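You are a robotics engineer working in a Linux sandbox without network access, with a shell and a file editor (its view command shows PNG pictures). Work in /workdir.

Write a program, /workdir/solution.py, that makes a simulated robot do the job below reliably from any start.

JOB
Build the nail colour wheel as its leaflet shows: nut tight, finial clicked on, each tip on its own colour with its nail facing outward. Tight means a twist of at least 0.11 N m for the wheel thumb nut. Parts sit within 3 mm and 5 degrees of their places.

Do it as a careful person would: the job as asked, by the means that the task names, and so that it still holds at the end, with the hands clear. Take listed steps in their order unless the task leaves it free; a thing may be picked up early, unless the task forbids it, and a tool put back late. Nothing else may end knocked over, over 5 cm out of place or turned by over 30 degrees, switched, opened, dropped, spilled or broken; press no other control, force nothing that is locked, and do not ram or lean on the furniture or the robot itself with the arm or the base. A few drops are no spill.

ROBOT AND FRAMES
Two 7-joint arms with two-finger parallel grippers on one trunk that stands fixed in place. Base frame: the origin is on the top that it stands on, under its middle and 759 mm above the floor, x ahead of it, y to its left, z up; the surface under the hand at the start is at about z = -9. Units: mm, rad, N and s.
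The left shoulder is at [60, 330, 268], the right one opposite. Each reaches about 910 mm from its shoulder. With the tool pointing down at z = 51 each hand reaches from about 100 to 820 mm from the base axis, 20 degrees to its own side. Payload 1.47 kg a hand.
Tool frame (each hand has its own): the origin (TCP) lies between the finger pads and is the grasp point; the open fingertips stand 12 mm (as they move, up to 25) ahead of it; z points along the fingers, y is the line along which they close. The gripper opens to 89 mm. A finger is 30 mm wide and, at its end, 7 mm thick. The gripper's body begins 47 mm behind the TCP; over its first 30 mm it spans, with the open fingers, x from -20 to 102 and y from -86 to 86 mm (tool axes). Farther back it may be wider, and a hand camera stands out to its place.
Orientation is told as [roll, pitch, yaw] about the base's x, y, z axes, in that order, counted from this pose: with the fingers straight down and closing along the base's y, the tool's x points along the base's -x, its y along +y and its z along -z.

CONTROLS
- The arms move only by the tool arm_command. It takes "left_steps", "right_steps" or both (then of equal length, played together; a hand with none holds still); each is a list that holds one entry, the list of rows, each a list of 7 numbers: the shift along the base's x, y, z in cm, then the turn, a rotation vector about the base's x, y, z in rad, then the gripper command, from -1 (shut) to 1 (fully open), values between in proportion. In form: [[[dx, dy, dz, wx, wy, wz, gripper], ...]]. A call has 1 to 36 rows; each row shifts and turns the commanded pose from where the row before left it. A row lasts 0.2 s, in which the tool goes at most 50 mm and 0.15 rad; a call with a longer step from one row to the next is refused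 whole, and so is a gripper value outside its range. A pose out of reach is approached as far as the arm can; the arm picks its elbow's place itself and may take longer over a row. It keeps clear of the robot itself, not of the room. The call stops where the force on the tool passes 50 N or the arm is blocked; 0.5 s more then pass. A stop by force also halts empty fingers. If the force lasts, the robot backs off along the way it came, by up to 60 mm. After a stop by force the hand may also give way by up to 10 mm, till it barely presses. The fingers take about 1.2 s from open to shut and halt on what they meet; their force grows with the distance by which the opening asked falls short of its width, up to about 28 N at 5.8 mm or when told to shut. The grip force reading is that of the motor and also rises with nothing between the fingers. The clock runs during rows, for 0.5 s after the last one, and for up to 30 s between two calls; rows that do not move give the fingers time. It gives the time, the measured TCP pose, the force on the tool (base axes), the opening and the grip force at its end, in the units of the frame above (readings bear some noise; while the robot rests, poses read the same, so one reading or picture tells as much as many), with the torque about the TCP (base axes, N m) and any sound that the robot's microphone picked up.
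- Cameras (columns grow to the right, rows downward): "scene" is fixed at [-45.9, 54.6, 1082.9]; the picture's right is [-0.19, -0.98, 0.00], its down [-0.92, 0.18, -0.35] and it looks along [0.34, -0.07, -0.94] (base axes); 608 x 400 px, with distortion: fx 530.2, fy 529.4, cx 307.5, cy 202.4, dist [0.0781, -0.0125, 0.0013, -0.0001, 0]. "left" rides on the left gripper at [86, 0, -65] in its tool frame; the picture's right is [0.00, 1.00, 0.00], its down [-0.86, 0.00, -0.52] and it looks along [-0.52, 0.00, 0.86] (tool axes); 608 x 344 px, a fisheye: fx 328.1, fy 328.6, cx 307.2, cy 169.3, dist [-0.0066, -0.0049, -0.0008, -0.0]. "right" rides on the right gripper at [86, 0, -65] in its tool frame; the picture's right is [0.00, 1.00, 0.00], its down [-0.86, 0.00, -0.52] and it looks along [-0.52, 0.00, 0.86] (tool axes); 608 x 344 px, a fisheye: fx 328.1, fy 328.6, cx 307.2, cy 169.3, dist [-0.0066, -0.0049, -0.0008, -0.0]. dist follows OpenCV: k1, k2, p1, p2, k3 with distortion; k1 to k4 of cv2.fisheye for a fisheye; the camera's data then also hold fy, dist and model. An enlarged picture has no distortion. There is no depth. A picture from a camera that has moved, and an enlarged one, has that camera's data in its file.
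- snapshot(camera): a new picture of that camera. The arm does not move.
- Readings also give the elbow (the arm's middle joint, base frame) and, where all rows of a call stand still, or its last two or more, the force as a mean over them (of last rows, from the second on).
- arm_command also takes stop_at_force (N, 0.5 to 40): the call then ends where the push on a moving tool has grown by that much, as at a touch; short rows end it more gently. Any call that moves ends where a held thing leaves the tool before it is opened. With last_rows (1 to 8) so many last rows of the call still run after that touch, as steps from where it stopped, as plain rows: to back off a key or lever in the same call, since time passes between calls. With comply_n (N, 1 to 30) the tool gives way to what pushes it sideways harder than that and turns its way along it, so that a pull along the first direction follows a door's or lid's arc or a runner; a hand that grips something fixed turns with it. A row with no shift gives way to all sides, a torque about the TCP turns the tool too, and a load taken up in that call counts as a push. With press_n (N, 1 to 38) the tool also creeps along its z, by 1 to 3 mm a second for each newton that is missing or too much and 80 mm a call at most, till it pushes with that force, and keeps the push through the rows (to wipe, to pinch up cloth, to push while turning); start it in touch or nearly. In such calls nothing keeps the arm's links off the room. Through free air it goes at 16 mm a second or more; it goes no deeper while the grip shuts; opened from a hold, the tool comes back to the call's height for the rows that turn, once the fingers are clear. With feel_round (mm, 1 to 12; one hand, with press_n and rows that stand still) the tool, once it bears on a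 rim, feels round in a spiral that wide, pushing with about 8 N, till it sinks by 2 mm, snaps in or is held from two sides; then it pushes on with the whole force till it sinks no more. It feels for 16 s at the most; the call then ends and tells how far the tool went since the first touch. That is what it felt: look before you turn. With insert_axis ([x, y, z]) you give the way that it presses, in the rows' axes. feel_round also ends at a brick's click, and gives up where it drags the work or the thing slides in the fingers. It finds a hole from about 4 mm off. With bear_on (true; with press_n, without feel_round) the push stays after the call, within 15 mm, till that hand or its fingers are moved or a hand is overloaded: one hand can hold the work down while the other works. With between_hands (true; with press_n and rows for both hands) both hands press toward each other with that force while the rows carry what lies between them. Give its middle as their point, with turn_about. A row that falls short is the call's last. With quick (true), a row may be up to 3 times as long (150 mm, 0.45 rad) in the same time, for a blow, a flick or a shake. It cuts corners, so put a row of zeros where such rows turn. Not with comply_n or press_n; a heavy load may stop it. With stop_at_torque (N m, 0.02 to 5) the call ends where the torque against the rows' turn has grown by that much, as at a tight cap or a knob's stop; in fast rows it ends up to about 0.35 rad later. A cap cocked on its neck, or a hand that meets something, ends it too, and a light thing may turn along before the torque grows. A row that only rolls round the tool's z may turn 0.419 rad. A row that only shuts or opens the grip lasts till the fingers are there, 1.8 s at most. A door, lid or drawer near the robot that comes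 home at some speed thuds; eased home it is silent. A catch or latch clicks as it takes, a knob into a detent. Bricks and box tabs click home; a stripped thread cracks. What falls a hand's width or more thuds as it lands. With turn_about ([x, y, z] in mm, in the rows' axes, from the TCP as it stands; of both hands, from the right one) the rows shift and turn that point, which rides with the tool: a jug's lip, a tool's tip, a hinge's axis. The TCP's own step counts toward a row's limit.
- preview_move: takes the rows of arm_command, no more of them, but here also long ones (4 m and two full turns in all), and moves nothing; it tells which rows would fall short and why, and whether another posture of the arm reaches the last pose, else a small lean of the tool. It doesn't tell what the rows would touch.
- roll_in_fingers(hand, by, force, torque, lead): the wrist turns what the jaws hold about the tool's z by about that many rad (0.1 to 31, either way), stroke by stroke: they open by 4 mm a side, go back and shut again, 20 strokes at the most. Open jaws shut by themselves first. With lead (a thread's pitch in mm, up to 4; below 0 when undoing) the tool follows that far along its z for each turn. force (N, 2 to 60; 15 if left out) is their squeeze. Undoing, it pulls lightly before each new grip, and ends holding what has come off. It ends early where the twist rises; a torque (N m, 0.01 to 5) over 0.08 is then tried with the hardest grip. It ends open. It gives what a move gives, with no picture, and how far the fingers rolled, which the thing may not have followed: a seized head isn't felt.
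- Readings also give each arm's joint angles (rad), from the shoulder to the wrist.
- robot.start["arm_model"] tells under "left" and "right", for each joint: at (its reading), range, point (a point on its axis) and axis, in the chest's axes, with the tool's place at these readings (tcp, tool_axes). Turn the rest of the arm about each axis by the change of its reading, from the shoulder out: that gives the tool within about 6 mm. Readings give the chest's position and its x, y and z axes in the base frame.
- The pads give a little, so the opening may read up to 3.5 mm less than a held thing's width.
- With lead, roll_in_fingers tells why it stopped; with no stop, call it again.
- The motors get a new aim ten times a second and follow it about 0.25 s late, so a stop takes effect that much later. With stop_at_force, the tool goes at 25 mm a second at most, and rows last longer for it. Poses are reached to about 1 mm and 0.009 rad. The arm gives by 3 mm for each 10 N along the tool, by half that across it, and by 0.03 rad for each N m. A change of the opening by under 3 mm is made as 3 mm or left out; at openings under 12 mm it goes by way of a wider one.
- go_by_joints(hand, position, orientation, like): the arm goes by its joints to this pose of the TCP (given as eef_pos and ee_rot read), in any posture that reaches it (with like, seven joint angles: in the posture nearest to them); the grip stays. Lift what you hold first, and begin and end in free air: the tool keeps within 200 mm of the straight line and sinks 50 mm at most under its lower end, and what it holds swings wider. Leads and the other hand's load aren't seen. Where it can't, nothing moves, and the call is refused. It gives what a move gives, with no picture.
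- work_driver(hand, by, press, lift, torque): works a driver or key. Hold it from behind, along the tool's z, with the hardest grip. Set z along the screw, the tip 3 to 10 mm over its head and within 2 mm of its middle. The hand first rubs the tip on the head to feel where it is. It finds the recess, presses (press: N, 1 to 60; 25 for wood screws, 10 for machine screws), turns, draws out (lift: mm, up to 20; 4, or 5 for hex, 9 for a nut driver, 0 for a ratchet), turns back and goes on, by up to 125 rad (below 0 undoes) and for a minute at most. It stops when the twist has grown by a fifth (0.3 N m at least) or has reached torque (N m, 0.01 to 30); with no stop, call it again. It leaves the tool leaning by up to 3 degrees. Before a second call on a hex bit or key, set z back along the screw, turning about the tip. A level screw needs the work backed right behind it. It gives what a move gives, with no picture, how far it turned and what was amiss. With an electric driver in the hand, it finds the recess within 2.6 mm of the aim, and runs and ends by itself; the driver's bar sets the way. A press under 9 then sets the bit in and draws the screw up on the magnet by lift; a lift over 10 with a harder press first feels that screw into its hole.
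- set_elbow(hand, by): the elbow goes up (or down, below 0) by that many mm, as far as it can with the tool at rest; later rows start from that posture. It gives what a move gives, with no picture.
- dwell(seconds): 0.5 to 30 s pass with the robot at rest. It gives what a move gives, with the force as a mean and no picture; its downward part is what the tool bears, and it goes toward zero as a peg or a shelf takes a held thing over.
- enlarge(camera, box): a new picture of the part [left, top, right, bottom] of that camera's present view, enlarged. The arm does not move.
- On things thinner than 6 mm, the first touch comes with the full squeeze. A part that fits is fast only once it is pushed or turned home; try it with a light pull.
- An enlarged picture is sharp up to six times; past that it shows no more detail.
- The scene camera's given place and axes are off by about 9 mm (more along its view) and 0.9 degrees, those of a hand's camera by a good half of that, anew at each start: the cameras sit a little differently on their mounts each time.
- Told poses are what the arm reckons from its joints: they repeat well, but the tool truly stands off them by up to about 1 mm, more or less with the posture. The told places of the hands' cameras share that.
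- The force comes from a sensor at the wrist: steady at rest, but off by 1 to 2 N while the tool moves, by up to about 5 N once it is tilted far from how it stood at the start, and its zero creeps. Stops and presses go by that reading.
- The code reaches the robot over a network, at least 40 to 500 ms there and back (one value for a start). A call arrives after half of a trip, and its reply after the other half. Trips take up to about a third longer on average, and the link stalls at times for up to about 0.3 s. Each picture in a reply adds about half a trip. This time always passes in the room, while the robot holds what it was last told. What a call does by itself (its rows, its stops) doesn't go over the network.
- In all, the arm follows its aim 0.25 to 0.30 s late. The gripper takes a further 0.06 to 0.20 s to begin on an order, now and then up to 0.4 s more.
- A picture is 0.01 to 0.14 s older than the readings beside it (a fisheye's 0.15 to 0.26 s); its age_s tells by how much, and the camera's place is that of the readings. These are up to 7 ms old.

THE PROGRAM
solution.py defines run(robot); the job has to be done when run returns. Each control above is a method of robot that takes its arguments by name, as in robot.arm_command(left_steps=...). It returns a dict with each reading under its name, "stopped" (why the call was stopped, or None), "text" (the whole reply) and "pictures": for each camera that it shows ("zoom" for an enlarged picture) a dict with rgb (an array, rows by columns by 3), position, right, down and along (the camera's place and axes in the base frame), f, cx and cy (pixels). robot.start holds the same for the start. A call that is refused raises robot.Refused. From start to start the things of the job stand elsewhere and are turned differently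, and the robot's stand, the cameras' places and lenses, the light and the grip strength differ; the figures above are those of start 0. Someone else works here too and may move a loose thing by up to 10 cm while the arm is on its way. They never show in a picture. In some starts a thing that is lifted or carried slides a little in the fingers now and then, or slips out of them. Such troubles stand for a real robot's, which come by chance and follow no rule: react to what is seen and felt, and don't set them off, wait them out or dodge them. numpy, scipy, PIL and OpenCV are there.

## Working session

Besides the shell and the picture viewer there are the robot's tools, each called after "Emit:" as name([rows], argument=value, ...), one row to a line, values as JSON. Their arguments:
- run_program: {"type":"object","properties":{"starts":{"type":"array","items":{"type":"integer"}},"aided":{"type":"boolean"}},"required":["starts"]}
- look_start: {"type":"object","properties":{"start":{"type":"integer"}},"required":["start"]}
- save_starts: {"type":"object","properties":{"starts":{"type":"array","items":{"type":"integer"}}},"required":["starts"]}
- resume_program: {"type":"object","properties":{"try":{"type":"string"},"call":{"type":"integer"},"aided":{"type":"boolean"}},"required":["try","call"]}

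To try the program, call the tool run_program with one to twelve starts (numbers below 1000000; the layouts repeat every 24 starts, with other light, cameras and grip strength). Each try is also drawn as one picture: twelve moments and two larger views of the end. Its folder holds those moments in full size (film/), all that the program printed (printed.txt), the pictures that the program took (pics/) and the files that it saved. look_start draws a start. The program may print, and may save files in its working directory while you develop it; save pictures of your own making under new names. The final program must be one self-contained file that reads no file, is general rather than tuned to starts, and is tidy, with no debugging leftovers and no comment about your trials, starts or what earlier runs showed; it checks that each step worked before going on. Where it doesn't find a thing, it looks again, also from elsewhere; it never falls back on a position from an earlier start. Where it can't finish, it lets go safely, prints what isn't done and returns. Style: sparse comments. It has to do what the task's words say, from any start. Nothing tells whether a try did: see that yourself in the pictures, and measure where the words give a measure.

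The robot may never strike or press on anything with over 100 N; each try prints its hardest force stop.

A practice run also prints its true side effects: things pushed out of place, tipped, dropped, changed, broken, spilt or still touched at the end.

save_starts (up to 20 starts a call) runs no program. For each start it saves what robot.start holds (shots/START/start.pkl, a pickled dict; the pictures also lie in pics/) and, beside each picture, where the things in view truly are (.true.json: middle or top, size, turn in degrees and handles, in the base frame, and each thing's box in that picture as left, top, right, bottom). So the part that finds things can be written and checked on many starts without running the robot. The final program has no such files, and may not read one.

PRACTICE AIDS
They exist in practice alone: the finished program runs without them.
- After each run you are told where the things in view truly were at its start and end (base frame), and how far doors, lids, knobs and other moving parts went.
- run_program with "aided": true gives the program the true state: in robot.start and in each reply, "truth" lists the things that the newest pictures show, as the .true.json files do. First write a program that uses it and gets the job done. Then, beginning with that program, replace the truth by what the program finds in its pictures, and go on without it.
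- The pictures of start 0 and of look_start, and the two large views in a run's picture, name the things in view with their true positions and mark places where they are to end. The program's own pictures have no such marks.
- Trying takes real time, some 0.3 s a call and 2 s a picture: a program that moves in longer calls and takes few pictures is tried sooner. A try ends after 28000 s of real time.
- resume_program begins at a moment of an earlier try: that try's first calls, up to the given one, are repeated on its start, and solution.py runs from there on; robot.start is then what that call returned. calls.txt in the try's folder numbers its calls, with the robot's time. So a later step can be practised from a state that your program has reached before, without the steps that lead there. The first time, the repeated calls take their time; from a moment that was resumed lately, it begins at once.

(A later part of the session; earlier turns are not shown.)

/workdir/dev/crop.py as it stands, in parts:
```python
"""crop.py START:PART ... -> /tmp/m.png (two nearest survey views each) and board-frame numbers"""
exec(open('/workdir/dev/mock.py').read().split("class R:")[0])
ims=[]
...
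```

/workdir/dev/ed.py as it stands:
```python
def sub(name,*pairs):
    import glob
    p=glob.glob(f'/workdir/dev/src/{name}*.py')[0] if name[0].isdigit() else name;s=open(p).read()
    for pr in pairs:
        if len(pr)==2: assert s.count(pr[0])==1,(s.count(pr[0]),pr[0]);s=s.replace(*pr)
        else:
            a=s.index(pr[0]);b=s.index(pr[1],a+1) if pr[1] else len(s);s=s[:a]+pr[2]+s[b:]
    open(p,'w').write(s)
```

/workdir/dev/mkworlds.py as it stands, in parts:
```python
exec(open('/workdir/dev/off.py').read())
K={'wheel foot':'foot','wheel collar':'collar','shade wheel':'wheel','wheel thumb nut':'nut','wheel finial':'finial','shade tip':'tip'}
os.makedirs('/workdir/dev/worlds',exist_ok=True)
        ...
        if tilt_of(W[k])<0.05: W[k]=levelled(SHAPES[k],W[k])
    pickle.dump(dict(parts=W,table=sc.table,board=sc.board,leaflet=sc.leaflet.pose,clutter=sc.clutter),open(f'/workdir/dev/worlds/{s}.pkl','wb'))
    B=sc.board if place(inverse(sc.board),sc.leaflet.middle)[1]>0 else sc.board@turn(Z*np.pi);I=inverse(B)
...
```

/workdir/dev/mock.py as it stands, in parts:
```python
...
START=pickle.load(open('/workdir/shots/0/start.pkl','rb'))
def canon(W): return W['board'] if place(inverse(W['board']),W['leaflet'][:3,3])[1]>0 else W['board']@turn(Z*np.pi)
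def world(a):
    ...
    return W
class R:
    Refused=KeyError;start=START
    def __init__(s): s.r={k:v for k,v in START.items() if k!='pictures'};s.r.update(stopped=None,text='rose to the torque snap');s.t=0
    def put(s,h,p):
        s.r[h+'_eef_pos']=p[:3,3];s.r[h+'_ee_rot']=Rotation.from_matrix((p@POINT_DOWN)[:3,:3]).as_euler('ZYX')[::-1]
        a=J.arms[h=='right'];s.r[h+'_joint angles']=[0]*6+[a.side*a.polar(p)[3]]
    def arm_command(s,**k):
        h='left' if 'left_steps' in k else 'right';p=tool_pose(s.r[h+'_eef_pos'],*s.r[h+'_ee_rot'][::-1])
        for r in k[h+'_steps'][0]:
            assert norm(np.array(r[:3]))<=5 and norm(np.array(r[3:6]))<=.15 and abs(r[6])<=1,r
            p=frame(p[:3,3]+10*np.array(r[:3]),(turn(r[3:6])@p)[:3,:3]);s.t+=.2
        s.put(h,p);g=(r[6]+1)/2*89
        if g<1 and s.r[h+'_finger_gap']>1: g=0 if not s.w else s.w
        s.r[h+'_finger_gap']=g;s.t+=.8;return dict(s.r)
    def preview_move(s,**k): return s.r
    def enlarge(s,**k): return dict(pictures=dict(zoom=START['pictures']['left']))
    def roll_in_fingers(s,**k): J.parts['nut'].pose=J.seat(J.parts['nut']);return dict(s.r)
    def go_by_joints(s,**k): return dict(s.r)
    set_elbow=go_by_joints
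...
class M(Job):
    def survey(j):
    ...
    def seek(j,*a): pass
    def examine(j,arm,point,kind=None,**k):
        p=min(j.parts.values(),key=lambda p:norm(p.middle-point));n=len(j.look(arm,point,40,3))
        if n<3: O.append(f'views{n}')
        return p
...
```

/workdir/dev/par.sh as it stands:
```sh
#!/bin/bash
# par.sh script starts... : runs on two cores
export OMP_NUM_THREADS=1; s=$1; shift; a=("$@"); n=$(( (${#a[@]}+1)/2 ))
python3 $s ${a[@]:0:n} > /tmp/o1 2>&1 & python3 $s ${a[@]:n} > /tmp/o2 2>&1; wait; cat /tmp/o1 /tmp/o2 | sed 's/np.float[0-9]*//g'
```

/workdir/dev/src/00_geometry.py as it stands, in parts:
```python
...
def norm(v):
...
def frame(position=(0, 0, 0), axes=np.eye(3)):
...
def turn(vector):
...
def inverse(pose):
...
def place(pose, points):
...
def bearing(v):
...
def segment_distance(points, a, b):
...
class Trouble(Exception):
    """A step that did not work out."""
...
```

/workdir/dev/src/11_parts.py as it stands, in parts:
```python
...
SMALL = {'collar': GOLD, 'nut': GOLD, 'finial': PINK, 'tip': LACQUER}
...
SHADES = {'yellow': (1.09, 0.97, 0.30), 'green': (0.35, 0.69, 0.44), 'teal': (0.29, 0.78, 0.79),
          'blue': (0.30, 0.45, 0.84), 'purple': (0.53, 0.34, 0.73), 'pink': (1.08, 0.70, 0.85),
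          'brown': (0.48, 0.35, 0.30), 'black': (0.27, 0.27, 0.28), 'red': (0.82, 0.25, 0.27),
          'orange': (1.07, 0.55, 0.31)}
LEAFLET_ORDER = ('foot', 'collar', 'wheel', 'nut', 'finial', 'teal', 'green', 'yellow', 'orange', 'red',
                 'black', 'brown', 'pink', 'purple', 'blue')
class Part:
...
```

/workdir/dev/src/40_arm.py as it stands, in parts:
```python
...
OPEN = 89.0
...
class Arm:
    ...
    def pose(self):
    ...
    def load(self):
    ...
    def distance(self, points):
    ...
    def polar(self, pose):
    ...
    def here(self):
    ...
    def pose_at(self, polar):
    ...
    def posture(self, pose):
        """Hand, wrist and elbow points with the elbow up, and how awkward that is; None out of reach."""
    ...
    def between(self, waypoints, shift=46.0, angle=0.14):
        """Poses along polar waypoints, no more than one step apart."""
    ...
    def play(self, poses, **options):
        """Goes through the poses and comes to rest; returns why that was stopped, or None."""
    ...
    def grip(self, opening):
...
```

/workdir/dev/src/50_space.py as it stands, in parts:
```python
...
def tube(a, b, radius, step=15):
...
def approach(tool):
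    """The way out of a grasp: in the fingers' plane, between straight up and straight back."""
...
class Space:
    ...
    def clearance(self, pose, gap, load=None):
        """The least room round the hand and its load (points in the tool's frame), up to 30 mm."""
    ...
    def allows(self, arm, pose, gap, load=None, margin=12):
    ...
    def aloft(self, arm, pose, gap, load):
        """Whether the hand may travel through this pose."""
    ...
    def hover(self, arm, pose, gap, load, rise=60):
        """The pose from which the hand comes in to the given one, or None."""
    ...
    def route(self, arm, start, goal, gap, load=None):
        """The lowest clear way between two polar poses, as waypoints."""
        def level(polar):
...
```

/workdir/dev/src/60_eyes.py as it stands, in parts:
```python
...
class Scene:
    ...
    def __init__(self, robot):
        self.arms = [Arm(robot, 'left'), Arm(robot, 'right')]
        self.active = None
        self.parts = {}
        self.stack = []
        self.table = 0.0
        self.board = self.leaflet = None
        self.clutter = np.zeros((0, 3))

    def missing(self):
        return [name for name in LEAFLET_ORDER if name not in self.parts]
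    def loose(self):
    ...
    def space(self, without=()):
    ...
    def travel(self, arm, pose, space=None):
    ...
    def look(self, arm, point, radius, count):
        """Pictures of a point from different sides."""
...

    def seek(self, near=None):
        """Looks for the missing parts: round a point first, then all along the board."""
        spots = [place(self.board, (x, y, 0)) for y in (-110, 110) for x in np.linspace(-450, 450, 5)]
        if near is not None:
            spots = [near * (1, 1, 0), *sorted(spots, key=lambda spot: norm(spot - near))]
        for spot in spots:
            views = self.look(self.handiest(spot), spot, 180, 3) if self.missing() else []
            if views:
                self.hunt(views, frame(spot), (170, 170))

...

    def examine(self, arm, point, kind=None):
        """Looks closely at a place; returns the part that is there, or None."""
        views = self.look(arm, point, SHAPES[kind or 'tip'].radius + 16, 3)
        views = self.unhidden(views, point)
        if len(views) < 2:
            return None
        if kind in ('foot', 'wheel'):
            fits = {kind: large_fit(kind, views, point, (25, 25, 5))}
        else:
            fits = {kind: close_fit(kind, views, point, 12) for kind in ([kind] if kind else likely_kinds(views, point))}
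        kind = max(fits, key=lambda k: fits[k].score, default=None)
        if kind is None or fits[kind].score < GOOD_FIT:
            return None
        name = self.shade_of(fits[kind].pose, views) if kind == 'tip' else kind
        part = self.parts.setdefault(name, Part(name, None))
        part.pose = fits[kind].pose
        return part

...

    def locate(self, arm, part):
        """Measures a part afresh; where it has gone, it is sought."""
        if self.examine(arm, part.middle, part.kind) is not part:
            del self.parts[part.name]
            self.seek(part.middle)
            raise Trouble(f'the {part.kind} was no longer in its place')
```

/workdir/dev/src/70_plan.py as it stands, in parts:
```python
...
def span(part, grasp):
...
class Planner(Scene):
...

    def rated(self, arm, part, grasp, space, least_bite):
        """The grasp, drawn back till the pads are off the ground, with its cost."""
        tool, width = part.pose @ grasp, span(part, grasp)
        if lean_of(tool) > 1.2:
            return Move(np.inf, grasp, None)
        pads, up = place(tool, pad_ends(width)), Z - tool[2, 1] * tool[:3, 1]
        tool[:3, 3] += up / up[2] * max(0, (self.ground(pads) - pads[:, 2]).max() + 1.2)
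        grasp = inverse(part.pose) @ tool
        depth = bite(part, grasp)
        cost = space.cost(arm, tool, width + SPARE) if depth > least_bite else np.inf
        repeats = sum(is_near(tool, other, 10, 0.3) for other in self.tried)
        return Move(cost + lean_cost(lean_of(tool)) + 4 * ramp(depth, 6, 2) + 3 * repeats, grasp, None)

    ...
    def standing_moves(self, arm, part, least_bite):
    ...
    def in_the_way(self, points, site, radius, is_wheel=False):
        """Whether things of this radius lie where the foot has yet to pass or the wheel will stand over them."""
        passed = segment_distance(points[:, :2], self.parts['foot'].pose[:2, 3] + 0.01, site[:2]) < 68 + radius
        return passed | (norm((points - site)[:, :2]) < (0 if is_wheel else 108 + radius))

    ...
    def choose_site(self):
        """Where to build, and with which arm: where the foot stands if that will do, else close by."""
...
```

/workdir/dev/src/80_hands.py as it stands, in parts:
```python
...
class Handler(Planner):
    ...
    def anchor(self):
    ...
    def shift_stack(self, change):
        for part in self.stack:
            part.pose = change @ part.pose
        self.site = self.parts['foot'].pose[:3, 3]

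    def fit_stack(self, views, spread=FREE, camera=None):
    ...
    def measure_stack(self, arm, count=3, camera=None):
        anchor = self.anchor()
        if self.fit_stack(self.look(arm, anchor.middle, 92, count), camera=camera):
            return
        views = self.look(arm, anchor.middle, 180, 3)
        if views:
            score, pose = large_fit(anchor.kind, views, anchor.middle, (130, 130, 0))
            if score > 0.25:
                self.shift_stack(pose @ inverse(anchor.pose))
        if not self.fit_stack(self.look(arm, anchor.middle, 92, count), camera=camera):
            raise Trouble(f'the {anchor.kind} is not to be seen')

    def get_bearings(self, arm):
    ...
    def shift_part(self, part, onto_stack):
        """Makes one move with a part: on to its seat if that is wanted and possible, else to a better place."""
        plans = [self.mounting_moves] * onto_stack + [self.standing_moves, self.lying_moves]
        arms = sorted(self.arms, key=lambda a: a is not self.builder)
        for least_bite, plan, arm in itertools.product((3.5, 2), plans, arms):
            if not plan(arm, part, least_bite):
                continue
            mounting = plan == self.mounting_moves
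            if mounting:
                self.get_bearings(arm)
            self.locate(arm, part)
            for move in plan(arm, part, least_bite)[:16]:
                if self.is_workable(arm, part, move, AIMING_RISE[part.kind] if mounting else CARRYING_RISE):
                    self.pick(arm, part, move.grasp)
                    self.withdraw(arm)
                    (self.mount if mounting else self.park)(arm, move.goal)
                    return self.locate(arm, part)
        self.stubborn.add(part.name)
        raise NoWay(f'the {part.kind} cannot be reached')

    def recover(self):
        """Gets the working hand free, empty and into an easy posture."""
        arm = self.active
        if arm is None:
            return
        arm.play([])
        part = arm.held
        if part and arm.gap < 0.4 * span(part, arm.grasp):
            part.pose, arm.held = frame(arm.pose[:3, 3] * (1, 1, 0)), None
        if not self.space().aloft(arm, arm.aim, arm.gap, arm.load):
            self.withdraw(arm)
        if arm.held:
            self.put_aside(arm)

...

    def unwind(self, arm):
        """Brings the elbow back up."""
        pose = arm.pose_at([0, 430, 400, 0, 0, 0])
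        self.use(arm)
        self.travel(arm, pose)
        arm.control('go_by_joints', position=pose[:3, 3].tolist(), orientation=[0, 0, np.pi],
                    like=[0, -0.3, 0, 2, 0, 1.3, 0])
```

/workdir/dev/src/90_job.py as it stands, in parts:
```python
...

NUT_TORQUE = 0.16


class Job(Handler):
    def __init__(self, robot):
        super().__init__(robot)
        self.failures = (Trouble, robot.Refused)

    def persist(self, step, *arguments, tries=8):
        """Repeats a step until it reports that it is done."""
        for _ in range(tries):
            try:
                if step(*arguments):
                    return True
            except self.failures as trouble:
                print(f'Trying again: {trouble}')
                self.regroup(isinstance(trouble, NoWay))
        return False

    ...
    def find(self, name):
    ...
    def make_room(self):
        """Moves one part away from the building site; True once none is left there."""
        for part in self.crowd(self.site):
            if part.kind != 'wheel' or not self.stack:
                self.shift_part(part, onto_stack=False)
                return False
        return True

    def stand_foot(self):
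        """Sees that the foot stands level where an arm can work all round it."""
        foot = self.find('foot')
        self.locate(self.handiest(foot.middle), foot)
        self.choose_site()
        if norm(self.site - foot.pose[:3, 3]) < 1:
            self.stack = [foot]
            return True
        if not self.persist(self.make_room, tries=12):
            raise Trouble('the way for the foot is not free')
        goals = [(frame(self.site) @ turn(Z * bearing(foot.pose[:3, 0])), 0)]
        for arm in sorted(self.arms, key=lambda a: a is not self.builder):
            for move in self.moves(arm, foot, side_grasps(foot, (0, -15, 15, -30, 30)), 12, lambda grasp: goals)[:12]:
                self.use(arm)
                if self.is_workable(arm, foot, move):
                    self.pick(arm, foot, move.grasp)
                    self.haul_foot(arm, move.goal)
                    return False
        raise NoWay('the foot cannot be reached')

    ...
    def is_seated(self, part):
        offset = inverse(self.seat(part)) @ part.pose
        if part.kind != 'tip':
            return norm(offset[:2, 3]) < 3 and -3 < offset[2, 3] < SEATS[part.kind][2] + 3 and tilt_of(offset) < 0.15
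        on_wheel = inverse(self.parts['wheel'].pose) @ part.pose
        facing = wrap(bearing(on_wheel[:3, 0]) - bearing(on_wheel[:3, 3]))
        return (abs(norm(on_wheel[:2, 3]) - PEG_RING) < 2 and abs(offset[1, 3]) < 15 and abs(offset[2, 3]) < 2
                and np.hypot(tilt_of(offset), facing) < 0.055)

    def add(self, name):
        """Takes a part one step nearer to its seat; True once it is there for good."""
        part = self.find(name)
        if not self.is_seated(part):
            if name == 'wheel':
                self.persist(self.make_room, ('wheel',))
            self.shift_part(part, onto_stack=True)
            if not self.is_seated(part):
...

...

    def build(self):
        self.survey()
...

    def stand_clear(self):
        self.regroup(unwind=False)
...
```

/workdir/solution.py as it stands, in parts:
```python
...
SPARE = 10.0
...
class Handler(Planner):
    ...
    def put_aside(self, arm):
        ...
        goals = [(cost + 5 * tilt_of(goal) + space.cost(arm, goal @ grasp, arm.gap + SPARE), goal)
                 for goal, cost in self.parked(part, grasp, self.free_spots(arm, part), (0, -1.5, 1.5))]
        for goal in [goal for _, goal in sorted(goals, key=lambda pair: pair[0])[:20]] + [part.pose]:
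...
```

Emit:
save_starts(starts=[100,101,102,103,104,105,106,107,108,109,110,111,112,113,114,115,116,117,118,119])

```text
shots/100: start.pkl, pics/000_scene.true.json, pics/000_right.true.json, pics/000_left.true.json
shots/101: start.pkl, pics/000_scene.true.json, pics/000_right.true.json, pics/000_left.true.json
shots/102: start.pkl, pics/000_scene.true.json, pics/000_right.true.json, pics/000_left.true.json
shots/103: start.pkl, pics/000_scene.true.json, pics/000_right.true.json, pics/000_left.true.json
shots/104: start.pkl, pics/000_scene.true.json, pics/000_right.true.json, pics/000_left.true.json
shots/105: start.pkl, pics/000_scene.true.json, pics/000_right.true.json, pics/000_left.true.json
shots/106: start.pkl, pics/000_scene.true.json, pics/000_right.true.json, pics/000_left.true.json
shots/107: start.pkl, pics/000_scene.true.json, pics/000_right.true.json, pics/000_left.true.json
shots/108: start.pkl, pics/000_scene.true.json, pics/000_right.true.json, pics/000_left.true.json
shots/109: start.pkl, pics/000_scene.true.json, pics/000_right.true.json, pics/000_left.true.json
shots/110: start.pkl, pics/000_scene.true.json, pics/000_right.true.json, pics/000_left.true.json
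shots/111: start.pkl, pics/000_scene.true.json, pics/000_right.true.json, pics/000_left.true.json
shots/112: start.pkl, pics/000_scene.true.json, pics/000_right.true.json, pics/000_left.true.json
shots/113: start.pkl, pics/000_scene.true.json, pics/000_right.true.json, pics/000_left.true.json
shots/114: start.pkl, pics/000_scene.true.json, pics/000_right.true.json, pics/000_left.true.json
shots/115: start.pkl, pics/000_scene.true.json, pics/000_right.true.json, pics/000_left.true.json
shots/116: start.pkl, pics/000_scene.true.json, pics/000_right.true.json, pics/000_left.true.json
shots/117: start.pkl, pics/000_scene.true.json, pics/000_right.true.json, pics/000_left.true.json
shots/118: start.pkl, pics/000_scene.true.json, pics/000_right.true.json, pics/000_left.true.json
shots/119: start.pkl, pics/000_scene.true.json, pics/000_right.true.json, pics/000_left.true.json
```

```bash
cd /workdir && sed -i "s/self.persist(self.make_room, ('wheel',))/self.persist(self.make_room)/" dev/src/90_job.py; head -c 500 shots/100/pics/000_scene.true.json; echo; cat > dev/mkworlds2.py <<'E'
"""worlds for saved starts: the layout's known world moved to the start's stand"""
exec(open('/workdir/dev/mock.py').read().split("class R:")[0])
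K={'wheel foot':'foot','wheel collar':'collar','shade wheel':'wheel','wheel thumb nut':'nut','wheel finial':'finial','shade tip':'tip'}
for s in map(int,sys.argv[1:]):
    W=world(str(24+s%24));T={}
    for f in glob.glob(f'/workdir/shots/{s}/pics/*.true.json'):
        d=json.load(open(f));d=d if isinstance(d,list) else d['things']
        for t in d:
            if t['name'] in K: T[tuple(t['centre'])]=t
    T=list(T.values());P=[Part(k,p) for k,p in W['parts'].items()]
    if len(T)<3: print(s,'too few',len(T));continue
    a,b=max(itertools.combinations([t for t in T if t['tilt']<5],2),key=lambda ab:norm(np.subtract(ab[0]['centre'],ab[1]['centre'])));res=[]
    for p,q in itertools.permutations(P,2):
        if (p.kind,q.kind)!=(K[a['name']],K[b['name']]): continue
        M=frame(a['centre'])@turn(Z*(bearing(np.subtract(b['centre'],a['centre']))-bearing(q.middle-p.middle)))@frame(-p.middle)
        e=[min(norm(place(M,x.middle)-t['centre']) for x in P if x.kind==K[t['name']]) for t in T];res.append((np.mean(np.minimum(e,15)),e,M))
    m,e,M=min(res,key=lambda r:r[0])
    W=dict(parts={k:M@p for k,p in W['parts'].items()},table=W['table']+M[2,3],board=M@W['board'],leaflet=M@W['leaflet'],clutter=place(M,W['clutter']))
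    I=inverse(canon(W));J=inverse(canon(world(str(24+s%24))))
    print(s,s%24+24,len(T),'off',[(K[t['name']],round(x)) for t,x in zip(T,e) if x>3],'base',I[:2,3].round(),round(np.degrees(bearing(I[:3,0]))),'was',J[:2,3].round(),round(np.degrees(bearing(J[:3,0]))))
    if m<6: pickle.dump(W,open(f'/workdir/dev/worlds/{s}.pkl','wb'))
E
python3 dev/mkworlds2.py $(seq 100 119); (timeout 570 dev/par.sh dev/mock.py 29 30 31 34 38 40 41 27) | cut -c1-420
```

```text
{"time_s": 0.0, "things": [{"name": "wheel foot", "centre": [325.0, -116.0, 47.0], "size": [120.0, 120.0, 94.0], "yaw": -77.0, "tilt": 0, "foot_top_z": [0.0, 94.0], "box": [257, 156, 307, 203]}, {"name": "wheel collar", "centre": [248.0, -191.0, 15.0], "size": [24.0, 23.0, 30.0], "yaw": 108.0, "tilt": 0, "foot_top_z": [0.0, 30.0], "box": [262, 206, 273, 222]}, {"name": "shade wheel", "centre": [243.0, 117.0, 11.0], "size": [160.0, 160.0, 22.0], "yaw": -167.0, "tilt": 0, "foot_top_z": [0.0, 22.0]
100 28 15 off [] base [-189. -269.] 76 was [-438.  -18.] 31
101 29 13 off [] base [463. -27.] 134 was [ 405. -275.] 89
102 30 15 off [] base [672. -17.] 149 was [672. -17.] 149
103 31 15 off [] base [-459.  -15.] 36 was [-459.  -15.] 36
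104 32 15 off [] base [-469.  -57.] 42 was [-469.  -57.] 42
105 33 15 off [] base [495. -80.] 140 was [495. -80.] 140
106 34 14 off [] base [483. -72.] 131 was [483. -72.] 131
107 35 15 off [] base [ 391. -296.] 93 was [ 390. -296.] 93
108 36 15 off [] base [511. -85.] 140 was [511. -85.] 140
109 37 15 off [] base [-452. -117.] 51 was [-452. -117.] 51
110 38 15 off [] base [-495.  -67.] 37 was [-495.  -67.] 37
111 39 15 off [] base [-130. -296.] 79 was [-480.  -46.] 33
112 40 15 off [] base [-453.  -26.] 43 was [-453.  -26.] 43
113 41 15 off [] base [-512.  -37.] 41 was [-512.  -37.] 41
114 42 15 off [] base [ 399. -273.] 96 was [ 399. -273.] 96
115 43 15 off [] base [ 376. -300.] 97 was [ 376. -300.] 97
116 44 15 off [] base [-465.   -9.] 37 was [-515.  -59.] 37
117 45 15 off [] base [-485.  -73.] 44 was [-485.  -73.] 44
118 46 15 off [] base [-210. -279.] 78 was [-210. -279.] 78
119 47 15 off [] base [-519.  -39.] 37 was [-519.  -39.] 37
29 15/15 n22 42s/1043 mc4 [no clear way for the arm] fin79*(r310 l11 b7.0 c30)>79/l11
30 15/15 n20 31s/841 mc4 tip90(r176 l30 b6.2 c16)>90/l30
31 15/15 n18 26s/772 mc4 fin77(r412 l13 b8.2 c8E)>79/l11
34 12/14 n18 45s/907 mc4 fin77(r375 l26 b4.8 c4E)>79/l11 [the yellow is not to be seen] [no clear way for the arm]
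38 15/15 n20 43s/853 mc4 fin77(r427 l13 b8.2 c11E)>79/l11
40 15/15 n18 23s/762 mc3 fin79(r433 l11 b9.0 c2E)>79/l11
41 12/15 n16 47s/920 mc3 fin112(r538 l22 b5.9 c5E)>79/l11 [no clear way for the arm]
27 15/15 n19 32s/870 mc3
```

```bash
cd /workdir; cat > /tmp/d.py <<'E'
exec(open('/workdir/dev/mock.py').read().split("if __name__")[0])
import traceback
def regroup(j,u):
    e=sys.exc_info()[1];a=j.active
    if 'clear way' in str(e):
        sp=j.space()
        print([(x.name,x.lineno) for x in traceback.extract_tb(e.__traceback__)][1:],a.name,a.here(),a.gap,a.opening,a.held and a.held.name,sp.aloft(a,a.aim,a.gap,a.load),sp.clearance(a.aim,a.gap),sp.clearance(a.aim,89),a.posture(a.aim).strain,j.site,a.distance(j.site),j.builder.name);raise SystemExit
    Job.regroup(j,u)
M.regroup=regroup
for a in sys.argv[1:]:
    W=world(a);rb=R();rb.w=0;J=M(rb);J.mc=[];J.n=0;O=[]
    try: J.build()
    except SystemExit: pass
E
dev/par.sh /tmp/d.py 34 41 29 | grep -v "not to be seen"
```

```text
Trying again: no clear way for the arm
[('add', 89), ('shift_part', 197), ('locate', 231), ('examine', 38), ('look', 76), ('use', 42), ('travel', 51)] right [  1.11 616.09 187.83   1.58   0.     0.  ] 89.0 89.0 None True 30.0 30.0 0.0066462089699699835 [384.29 371.84   3.25] 773.1336761469867 left
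Trying again: no clear way for the arm
[('add', 89), ('shift_part', 197), ('locate', 231), ('examine', 38), ('look', 76), ('use', 42), ('travel', 51)] left [ -1.22 637.96 205.92   0.     0.     0.  ] 89.0 89.0 None True 30.0 30.0 0.05002770155382308 [ 283.12 -210.1     1.25] 584.3703745839 left
Trying again: no clear way for the arm
[('add', 89), ('shift_part', 197), ('locate', 231), ('examine', 38), ('look', 76), ('use', 42), ('travel', 51)] right [  1.16 646.05 185.58   1.13   0.     0.  ] 89.0 89.0 None True 30.0 30.0 0.10414620253243356 [240.09 210.85   1.25] 570.0437872155507 right
```

```bash
cd /workdir && cat > /tmp/p.py <<'E'
from ed import sub
sub('50',("        def level(polar):",None,'''        def raised(polar, height):
            return np.array([*polar[:2], max(polar[2], height), *polar[3:]])

        def tucked(polar, height):
            azimuth, radius, height, wrist = raised(polar, height)[:4]
            return np.array([azimuth, np.clip(radius, 300, min(620, 760 - 0.75 * height)), height, wrist, 0, 0])

        if abs(goal[3]) > 2.9:
            return None
        floor = max(start[2], goal[2])
        heights = [-1e3, *(floor + rise for rise in (0, 15, 35, 60, 90, 130, 190, 260, 340) if floor + rise < 440)]
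        for height, (climb, tuck) in itertools.product(heights, ((500, False), (500, True), (40, True), (0, True))):
            first, last = (raised(end, min(height, end[2] + climb)) for end in (start, goal))
            way = [first, *(tucked(end, height) for end in (start, goal) if tuck), last]
            across = [arm.pose_at(first), *arm.between(way, 30, 0.25)]
            upright = arm.between([start, first], 20) + arm.between([goal, last], 20)
            if (all(self.aloft(arm, pose, gap, load) for pose in across[::-1])
                    and all(self.allows(arm, pose, gap, load, 1) for pose in upright)):
                return [start, *way, goal]
        return None
'''))
E
PYTHONPATH=dev python3 /tmp/p.py;  (timeout 570 dev/par.sh dev/mock.py 29 34 41 100 101 111 116 44) | cut -c1-420
```

```text
29 15/15 n22 41s/1065 mc4 fin79*(r310 l11 b7.0 c30)>79/l11
34 14/14 n19 29s/877 mc3 fin77(r375 l26 b4.8 c4E)>79/l11 [the yellow is not to be seen]
41 15/15 n19 26s/985 mc3 fin112(r538 l22 b5.9 c5E)>79/l11
100 15/15 n20 27s/948 mc3 fin79(r557 l15 b5.3 c8)>79/l4 tip91(r594 l1 b7.0 c23)>90/l0
101 13/15 n18 237s/1848 mc3 [the tip cannot be reached] views0 [no clear way for the arm]
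111 15/15 n16 17s/766 mc3 fin79(r656 l18 b4.1 c2)>0/l68
116 15/15 n18 80s/892 mc3 fin79*(r418 l18 b5.1 c3)>0/l67 views0 [no clear way for the arm] tip91*(r583 l14 b6.9 c21)>90/l15 views0 views0
44 15/15 n19 31s/804 mc4 fin79(r488 l4 b7.3 c21)>79/l4 tip91(r653 l14 b6.9 c15)>90/l15
```

```bash
cd /workdir && sed -i "s/if 'clear way' in str(e):/if 1:/; s/j.builder.name);raise SystemExit/j.builder.name,[(p.name,p.middle,np.degrees(tilt_of(p.pose)).round(),p.pose[:3,2],[x.distance(p.middle).round() for x in j.arms]) for p in j.loose() if p.name in j.stubborn]);raise SystemExit/" /tmp/d.py; dev/par.sh /tmp/d.py 101 116
```

```text
Trying again: the tip cannot be reached
[('add', 89), ('shift_part', 205)] left [  3.42 195.28 182.22   1.4    0.54  -0.  ] 89.0 89.0 None True 15.950420772081273 15.950420772081273 0.9690422219051765 [277.97 195.11   8.25] 256.32830570577306 right [('black', array([  7.92, 212.48,  25.  ]), (0.0), array([0., 0., 1.]), [(129.0), (545.0)])]
Trying again: no clear way for the arm
[('add', 89), ('shift_part', 196), ('get_bearings', 48), ('measure_stack', 35), ('look', 76), ('use', 42), ('travel', 51)] right [  1.38 160.63  54.9   -1.38   1.18   0.  ] 35.2 89.0 None True 14.265800412625207 9.237596209520802 1.0201287546503313 [ 344.38 -199.57    5.25] 312.8622649569949 left []
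```

View /workdir/shots/101/pics/000_scene.png

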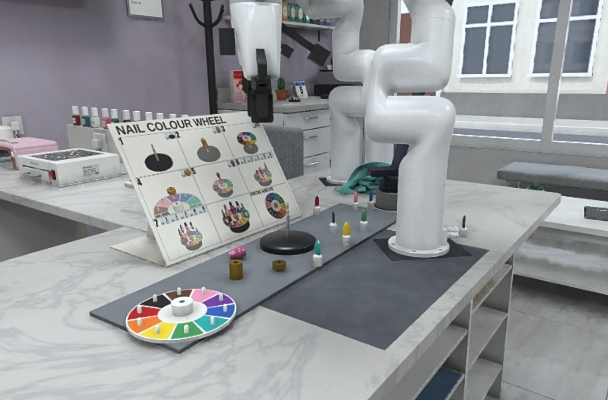

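```bash
cd /workdir && cat > /tmp/p.py <<'E'
from ed import sub
sub('60',('''        if load is None:
            arm.opening = OPEN
''','''        gap = OPEN if load is None else arm.gap
'''),('''                if space.aloft(arm, pose, max(arm.gap, arm.opening), load):
                    self.travel(arm, pose, space)
''','''                if space.aloft(arm, pose, gap, load):
                    self.travel(arm, pose, space)
                    if load is None and arm.opening < OPEN:
                        arm.grip(OPEN)
'''))
E
PYTHONPATH=dev python3 /tmp/p.py; cat > dev/why.py <<'E'
"""why.py START NAME|all: plans for a part from the rest pose"""
exec(open('/workdir/dev/mock.py').read().split("if __name__")[0])
W=world(sys.argv[1]);rb=R();rb.w=0;J=M(rb);J.mc=[];J.n=0;O=[];J.survey();J.choose_site()
for n in sys.argv[2:]:
  part=J.parts[n];print(n,part.middle)
  for arm in J.arms:
    ms=J.standing_moves(arm,part,2);print(arm.name,len(ms))
    for m in ms[:16:2]:
        space,gap=J.space([part]),span(part,m.grasp)+SPARE;load=place(inverse(m.grasp),part.shape.cloud);st,en=part.pose@m.grasp,m.goal@m.grasp
        H=[space.hover(arm,st,gap,None),space.hover(arm,st,gap,load,30),space.hover(arm,en,gap,load,30)]
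        o=[h is not None for h in H]
        if all(o): b,a,v=map(arm.polar,H);o+=[b,bool(J.space().route(arm,arm.here(),b,gap)),bool(space.route(arm,a,v,gap,load))]
        print(round(m.cost,1),arm.polar(st),round(space.clearance(st,gap)),*o)
E
python3 dev/why.py 101 black; python3 - <<'E'
exec(open('/workdir/dev/mock.py').read().split("class R:")[0])
W=world('101');print([(k,p[:2,3].round().tolist()) for k,p in W['parts'].items() if p[0,3]<150],len(W['clutter']))
E
```

```text
black [  7.92 212.48  25.  ]
left 24
8.0 [ -2.01 137.06  29.72  -0.36  -0.52   0.  ] 21 True True True [ -2.05 151.69  87.67  -0.32  -0.52   0.  ] True False
10.0 [ -2.   137.42  29.72  -0.24  -0.52   0.  ] 5 True True True [ -2.03 152.55  87.67  -0.21  -0.52   0.  ] True False
10.5 [ -1.92 134.39  29.58  -2.16   0.65   0.  ] 27 True True True [ -1.81 145.98  86.39  -2.27   0.65   0.  ] True False
10.7 [ -2.02 138.93  29.58  -0.36  -0.65  -0.  ] 7 True True True [ -2.06 157.15  86.39  -0.31  -0.65  -0.  ] False True
11.1 [ -1.92 134.39  29.58  -2.16   0.65   0.  ] 27 True True True [ -1.81 145.98  86.39  -2.27   0.65   0.  ] True False
11.3 [ -2.02 138.93  29.58  -0.36  -0.65  -0.  ] 7 True True True [ -2.06 157.15  86.39  -0.31  -0.65  -0.  ] False False
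11.3 [ -2.03 138.34  29.58  -0.48  -0.65   0.  ] 7 True True True [ -2.08 155.73  86.39  -0.42  -0.65   0.  ] False False
11.7 [ -1.9  135.4   28.95  -2.17   0.79   0.  ] 25 True True True [ -1.78 149.56  84.39  -2.3    0.79   0.  ] True True
right 48
4.5 [  1.66 540.13  31.65   0.81   0.39  -0.  ] 14 False False False
4.6 [  1.66 540.84  31.65  -2.2   -0.39   0.  ] 14 False False True
4.9 [  1.66 540.84  31.65  -2.2   -0.39   0.  ] 14 False False True
5.0 [  1.66 542.17  32.42  -2.2   -0.26   0.  ] 7 False False True
5.2 [  1.65 539.58  29.72   0.95   0.52  -0.  ] 18 False True True
5.2 [  1.66 541.7   32.42  -2.33  -0.26   0.  ] 7 False False True
5.3 [  1.66 543.11  32.89   0.68   0.13  -0.  ] 4 False False True
5.3 [  1.65 539.58  29.72   0.95   0.52  -0.  ] 18 False True True
[('blue', [-70.0, 72.0]), ('orange', [147.0, 216.0]), ('yellow', [81.0, 45.0]), ('black', [8.0, 212.0]), ('green', [123.0, 49.0]), ('brown', [-66.0, 278.0])] 148
```

```bash
cd /workdir && cat > /tmp/p.py <<'E'
from ed import sub
sub('50',("# The camera mast with its bracket, and the arms' columns.","# The camera mast with its bracket, and the arms' columns with their plugs."),
("                *(tube((60, y, low)","                *(tube((0, y, 45), (-28, y, 45), 30) for y in (-330, 330)),\n                *(tube((60, y, low)"),
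("\n\ndef approach(tool):","\n# Changes of the polar coordinates that count about alike.\nSTRIDE = np.array([0.3, 50, 50, 0.5, 0.25, 0.1])\n\n\ndef approach(tool):"),
("    def route(self, arm","        def raised",'''    def is_clear(self, arm, way, gap, load):
        poses = [arm.pose_at(way[0]), *arm.between(way, 30, 0.2)]
        return all(abs(polar[3]) < 2.9 for polar in way) and all(self.aloft(arm, p, gap, load) for p in poses[::-1])

    def route(self, arm, start, goal, gap, load=None, patient=False):
        """The lowest clear way between two polar poses, as waypoints."""
'''),
('''        if abs(goal[3]) > 2.9:
            return None
''',''),
("            across = [arm.pose_at(first)",None,'''            upright = arm.between([start, first], 20) + arm.between([goal, last], 20)
            if self.is_clear(arm, way, gap, load) and all(self.allows(arm, pose, gap, load, 1) for pose in upright):
                return [start, *way, goal]
        return self.winding_route(arm, start, goal, gap, load) if patient else None

    def winding_route(self, arm, start, goal, gap, load):
        """Grows clear ways from both ends until two of them meet."""
        random, trees = np.random.default_rng(0), ([[start]], [[goal]])
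        for side in (0, 1) * 400:
            way = trees[side][int(len(trees[side]) * random.random() ** 0.5)]
            end = way[-1] + STRIDE * random.normal(size=6)
            if end[2] < 440 and self.is_clear(arm, [way[-1], end], gap, load):
                trees[side].append([*way, end])
                other = min(trees[1 - side], key=lambda w: norm((w[-1] - end) / STRIDE))
                if self.is_clear(arm, [end, other[-1]], gap, load):
                    return [*way, end, *other[::-1]][::1 - 2 * side]
        return None
'''))
sub('40',("        stopped = self.play(self.between(waypoints))\n",'''        legs = [self.between(ends) for ends in zip(waypoints, waypoints[1:])]
        stopped = self.play([pose for leg in legs for pose in leg + leg[-1:]])
'''))
sub('60',("    def travel(self","        if way is None or",'''    def travel(self, arm, pose, patient=True):
        way = self.space().route(arm, arm.here(), arm.polar(pose), max(arm.gap, arm.opening), arm.load, patient)
'''),("self.travel(arm, pose, space)","self.travel(arm, pose, patient=False)"))
sub('80',("self.travel(arm, above, space)","self.travel(arm, above)"),
("AIMING_RISE[part.kind] if mounting else CARRYING_RISE):","AIMING_RISE[part.kind] if mounting else CARRYING_RISE, patient):"),
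("for least_bite, plan, arm in itertools.product((3.5, 2), plans, arms)","for patient, plan, arm in itertools.product((False, True), plans, arms)"))
sub('70',("rise=CARRYING_RISE):","rise=CARRYING_RISE, patient=False):"),("before, gap)","before, gap, None, patient)"),("over, gap, load)","over, gap, load, patient)"),
("least_bite=2)","patient=False)"),("depth > least_bite","depth > (2 if patient else 3.5)"),("least_bite <= 2","patient"))
E
PYTHONPATH=dev python3 /tmp/p.py; sed -i 's/least_bite/patient/g' dev/src/*.py;  (timeout 570 dev/par.sh dev/mock.py 101 116) | cut -c1-420
```

```text
101 15/15 n23 66s/1399 mc3
116 15/15 n18 24s/996 mc3 fin79*(r418 l18 b5.1 c3)>0/l67 tip91*(r583 l14 b6.9 c21)>90/l15
```

```bash
cd /workdir && cat > /tmp/p.py <<'E'
from ed import sub
sub('60',("        self.clutter = np.zeros((0, 3))\n","        self.clutter = np.zeros((0, 3))\n        self.lost_at = None\n"),
("    def seek(self, near=None):","        for spot in spots:",'''    def seek(self):
        """Looks for the missing parts: round where one was lost, then all along the board."""
        near, self.lost_at = self.lost_at, None
        spots = [place(self.board, (x, y, 0)) for y in (-110, 110) for x in np.linspace(-450, 450, 5)]
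        if near is not None:
            spots = [near * (1, 1, 0), *sorted(spots, key=lambda spot: norm(spot - near))]
'''),
("def examine(self, arm, point, kind=None):","def examine(self, arm, point, kind=None, count=3):"),(".radius + 16, 3)",".radius + 16, count)"),
("    def locate(self",None,'''    def lose(self, part, near):
        del self.parts[part.name]
        self.lost_at = near

    def locate(self, arm, part):
        """Measures a part afresh."""
        if not any(self.examine(arm, part.middle, part.kind, count) is part for count in (3, 5)):
            self.lose(part, part.middle)
            raise Trouble(f'the {part.kind} is no longer in its place')
'''))
sub('80',("        self.site = self.parts['foot'].pose[:3, 3]\n","        self.site = self.stack[0].pose[:3, 3]\n"),
("            raise Trouble(f'the {anchor.kind} is not to be seen')\n",'''            raise Trouble(f'the {anchor.kind} is not to be seen')
'''),
("        views = self.look(arm, anchor.middle, 180, 3)\n",'''        if self.stack == [anchor]:
            self.stack.clear()
            raise Trouble('the foot has moved')
        views = self.look(arm, anchor.middle, 180, 3)
'''),
("        self.stubborn.add(part.name)\n",'''        self.stubborn.add(part.name)
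        for other in sorted(self.loose(), key=lambda p: norm(p.middle - part.middle)):
            if other.kind in SMALL and other.name not in self.stubborn and norm(other.middle - part.middle) < 100:
                return self.shift_part(other, onto_stack=False)
'''),
("            part.pose, arm.held = frame(arm.pose[:3, 3] * (1, 1, 0)), None\n","            arm.held = None\n            self.lose(part, arm.pose[:3, 3])\n"),
("(0, -1.5, 1.5))]" if 0 else "    def unwind(self, arm):\n        \"\"\"Brings the elbow back up.\"\"\"","    def unwind(self, arm):\n        \"\"\"Brings all joints back toward the middle of their ranges.\"\"\""))
sub('70',("        passed = segment_distance(points[:, :2], self.parts['foot'].pose[:2, 3] + 0.01, site[:2]) < 68 + radius\n",
'''        start = self.parts['foot'].middle if 'foot' in self.parts else site
        passed = segment_distance(points[:, :2], start[:2] + 0.01, site[:2]) < 68 + radius
'''))
sub('90',("NUT_TORQUE = 0.16\n","NUT_TORQUE = 0.16\n# How far a tip may be turned from facing outward when it is put on, and at the last check.\nNEAT_TURN, FAIR_TURN = 0.045, 0.062\n"),
("        self.failures = (Trouble, robot.Refused)\n","        self.failures = (Trouble, robot.Refused)\n        self.allowed_turn = NEAT_TURN\n"),
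("            try:\n                if step(","            try:\n                if self.lost_at is not None:\n                    self.seek()\n                if step("),
("< 0.055)","< self.allowed_turn)"),
("        part = self.find(name)\n        if not self.is_seated(part):\n            if name == 'wheel':\n                self.persist(self.make_room)\n",
'''        if not self.stack and not self.stand_foot():
            return False
        part = self.find(name)
        if part in self.stack:
            return True
        if not self.is_seated(part):
            if name == 'wheel' and not self.make_room():
                return False
'''),
("            if part.kind != 'wheel' or not self.stack:","            if not self.stack or part.name not in ('wheel', *self.stubborn):"),
("        if not self.persist(self.make_room, tries=12):\n            raise Trouble('the way for the foot is not free')\n","        if not any(self.make_room() for _ in LEAFLET_ORDER):\n            raise Trouble('the way for the foot is not free')\n"),
("tries=8","tries=12"),
("    def build(self):","    def stand_clear",'''    def check_tip(self, name):
        if name in self.parts:
            self.locate(self.builder, self.parts[name])
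        return True

    def recheck(self, name):
        """Looks at a tip once more, and mends what the later work has disturbed."""
        self.stack = [part for part in self.stack if part.name != name]
        self.persist(self.check_tip, name)
        self.persist(self.add, name)

    def build(self):
        self.survey()
        self.seek()
        if all(self.persist(self.add, name) or name in SHADES for name in LEAFLET_ORDER):
            self.allowed_turn = FAIR_TURN
            self.measure_stack(self.builder)
            for name in SHADES:
                self.recheck(name)

'''))
sub('dev/mock.py',("kind=None,**k):","kind=None,count=3):"))
E
PYTHONPATH=dev python3 /tmp/p.py; (timeout 570 dev/par.sh dev/mock.py 40 39) | cut -c1-420; cat dev/build.sh; dev/build.sh dev/trace.py
```

```text
40 15/15 n18 25s/900 mc3 fin79(r433 l11 b9.0 c2E)>79/l11
39 15/15 n16 19s/822 mc3 fin79(r542 l18 b4.1 c2)>0/l68
#!/bin/bash
# build.sh [extra files]: concatenates dev/src/*.py (+ extras) into solution.py
cd /workdir; python3 - "$@" <<'P'
import glob,sys
open('solution.py','w').write('\n\n\n'.join(open(f).read().strip('\n') for f in sorted(glob.glob('dev/src/*.py'))+sys.argv[1:])+'\n')
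P
python3 -m py_compile solution.py && wc -l solution.py; rm -rf __pycache__
2087 solution.py
```

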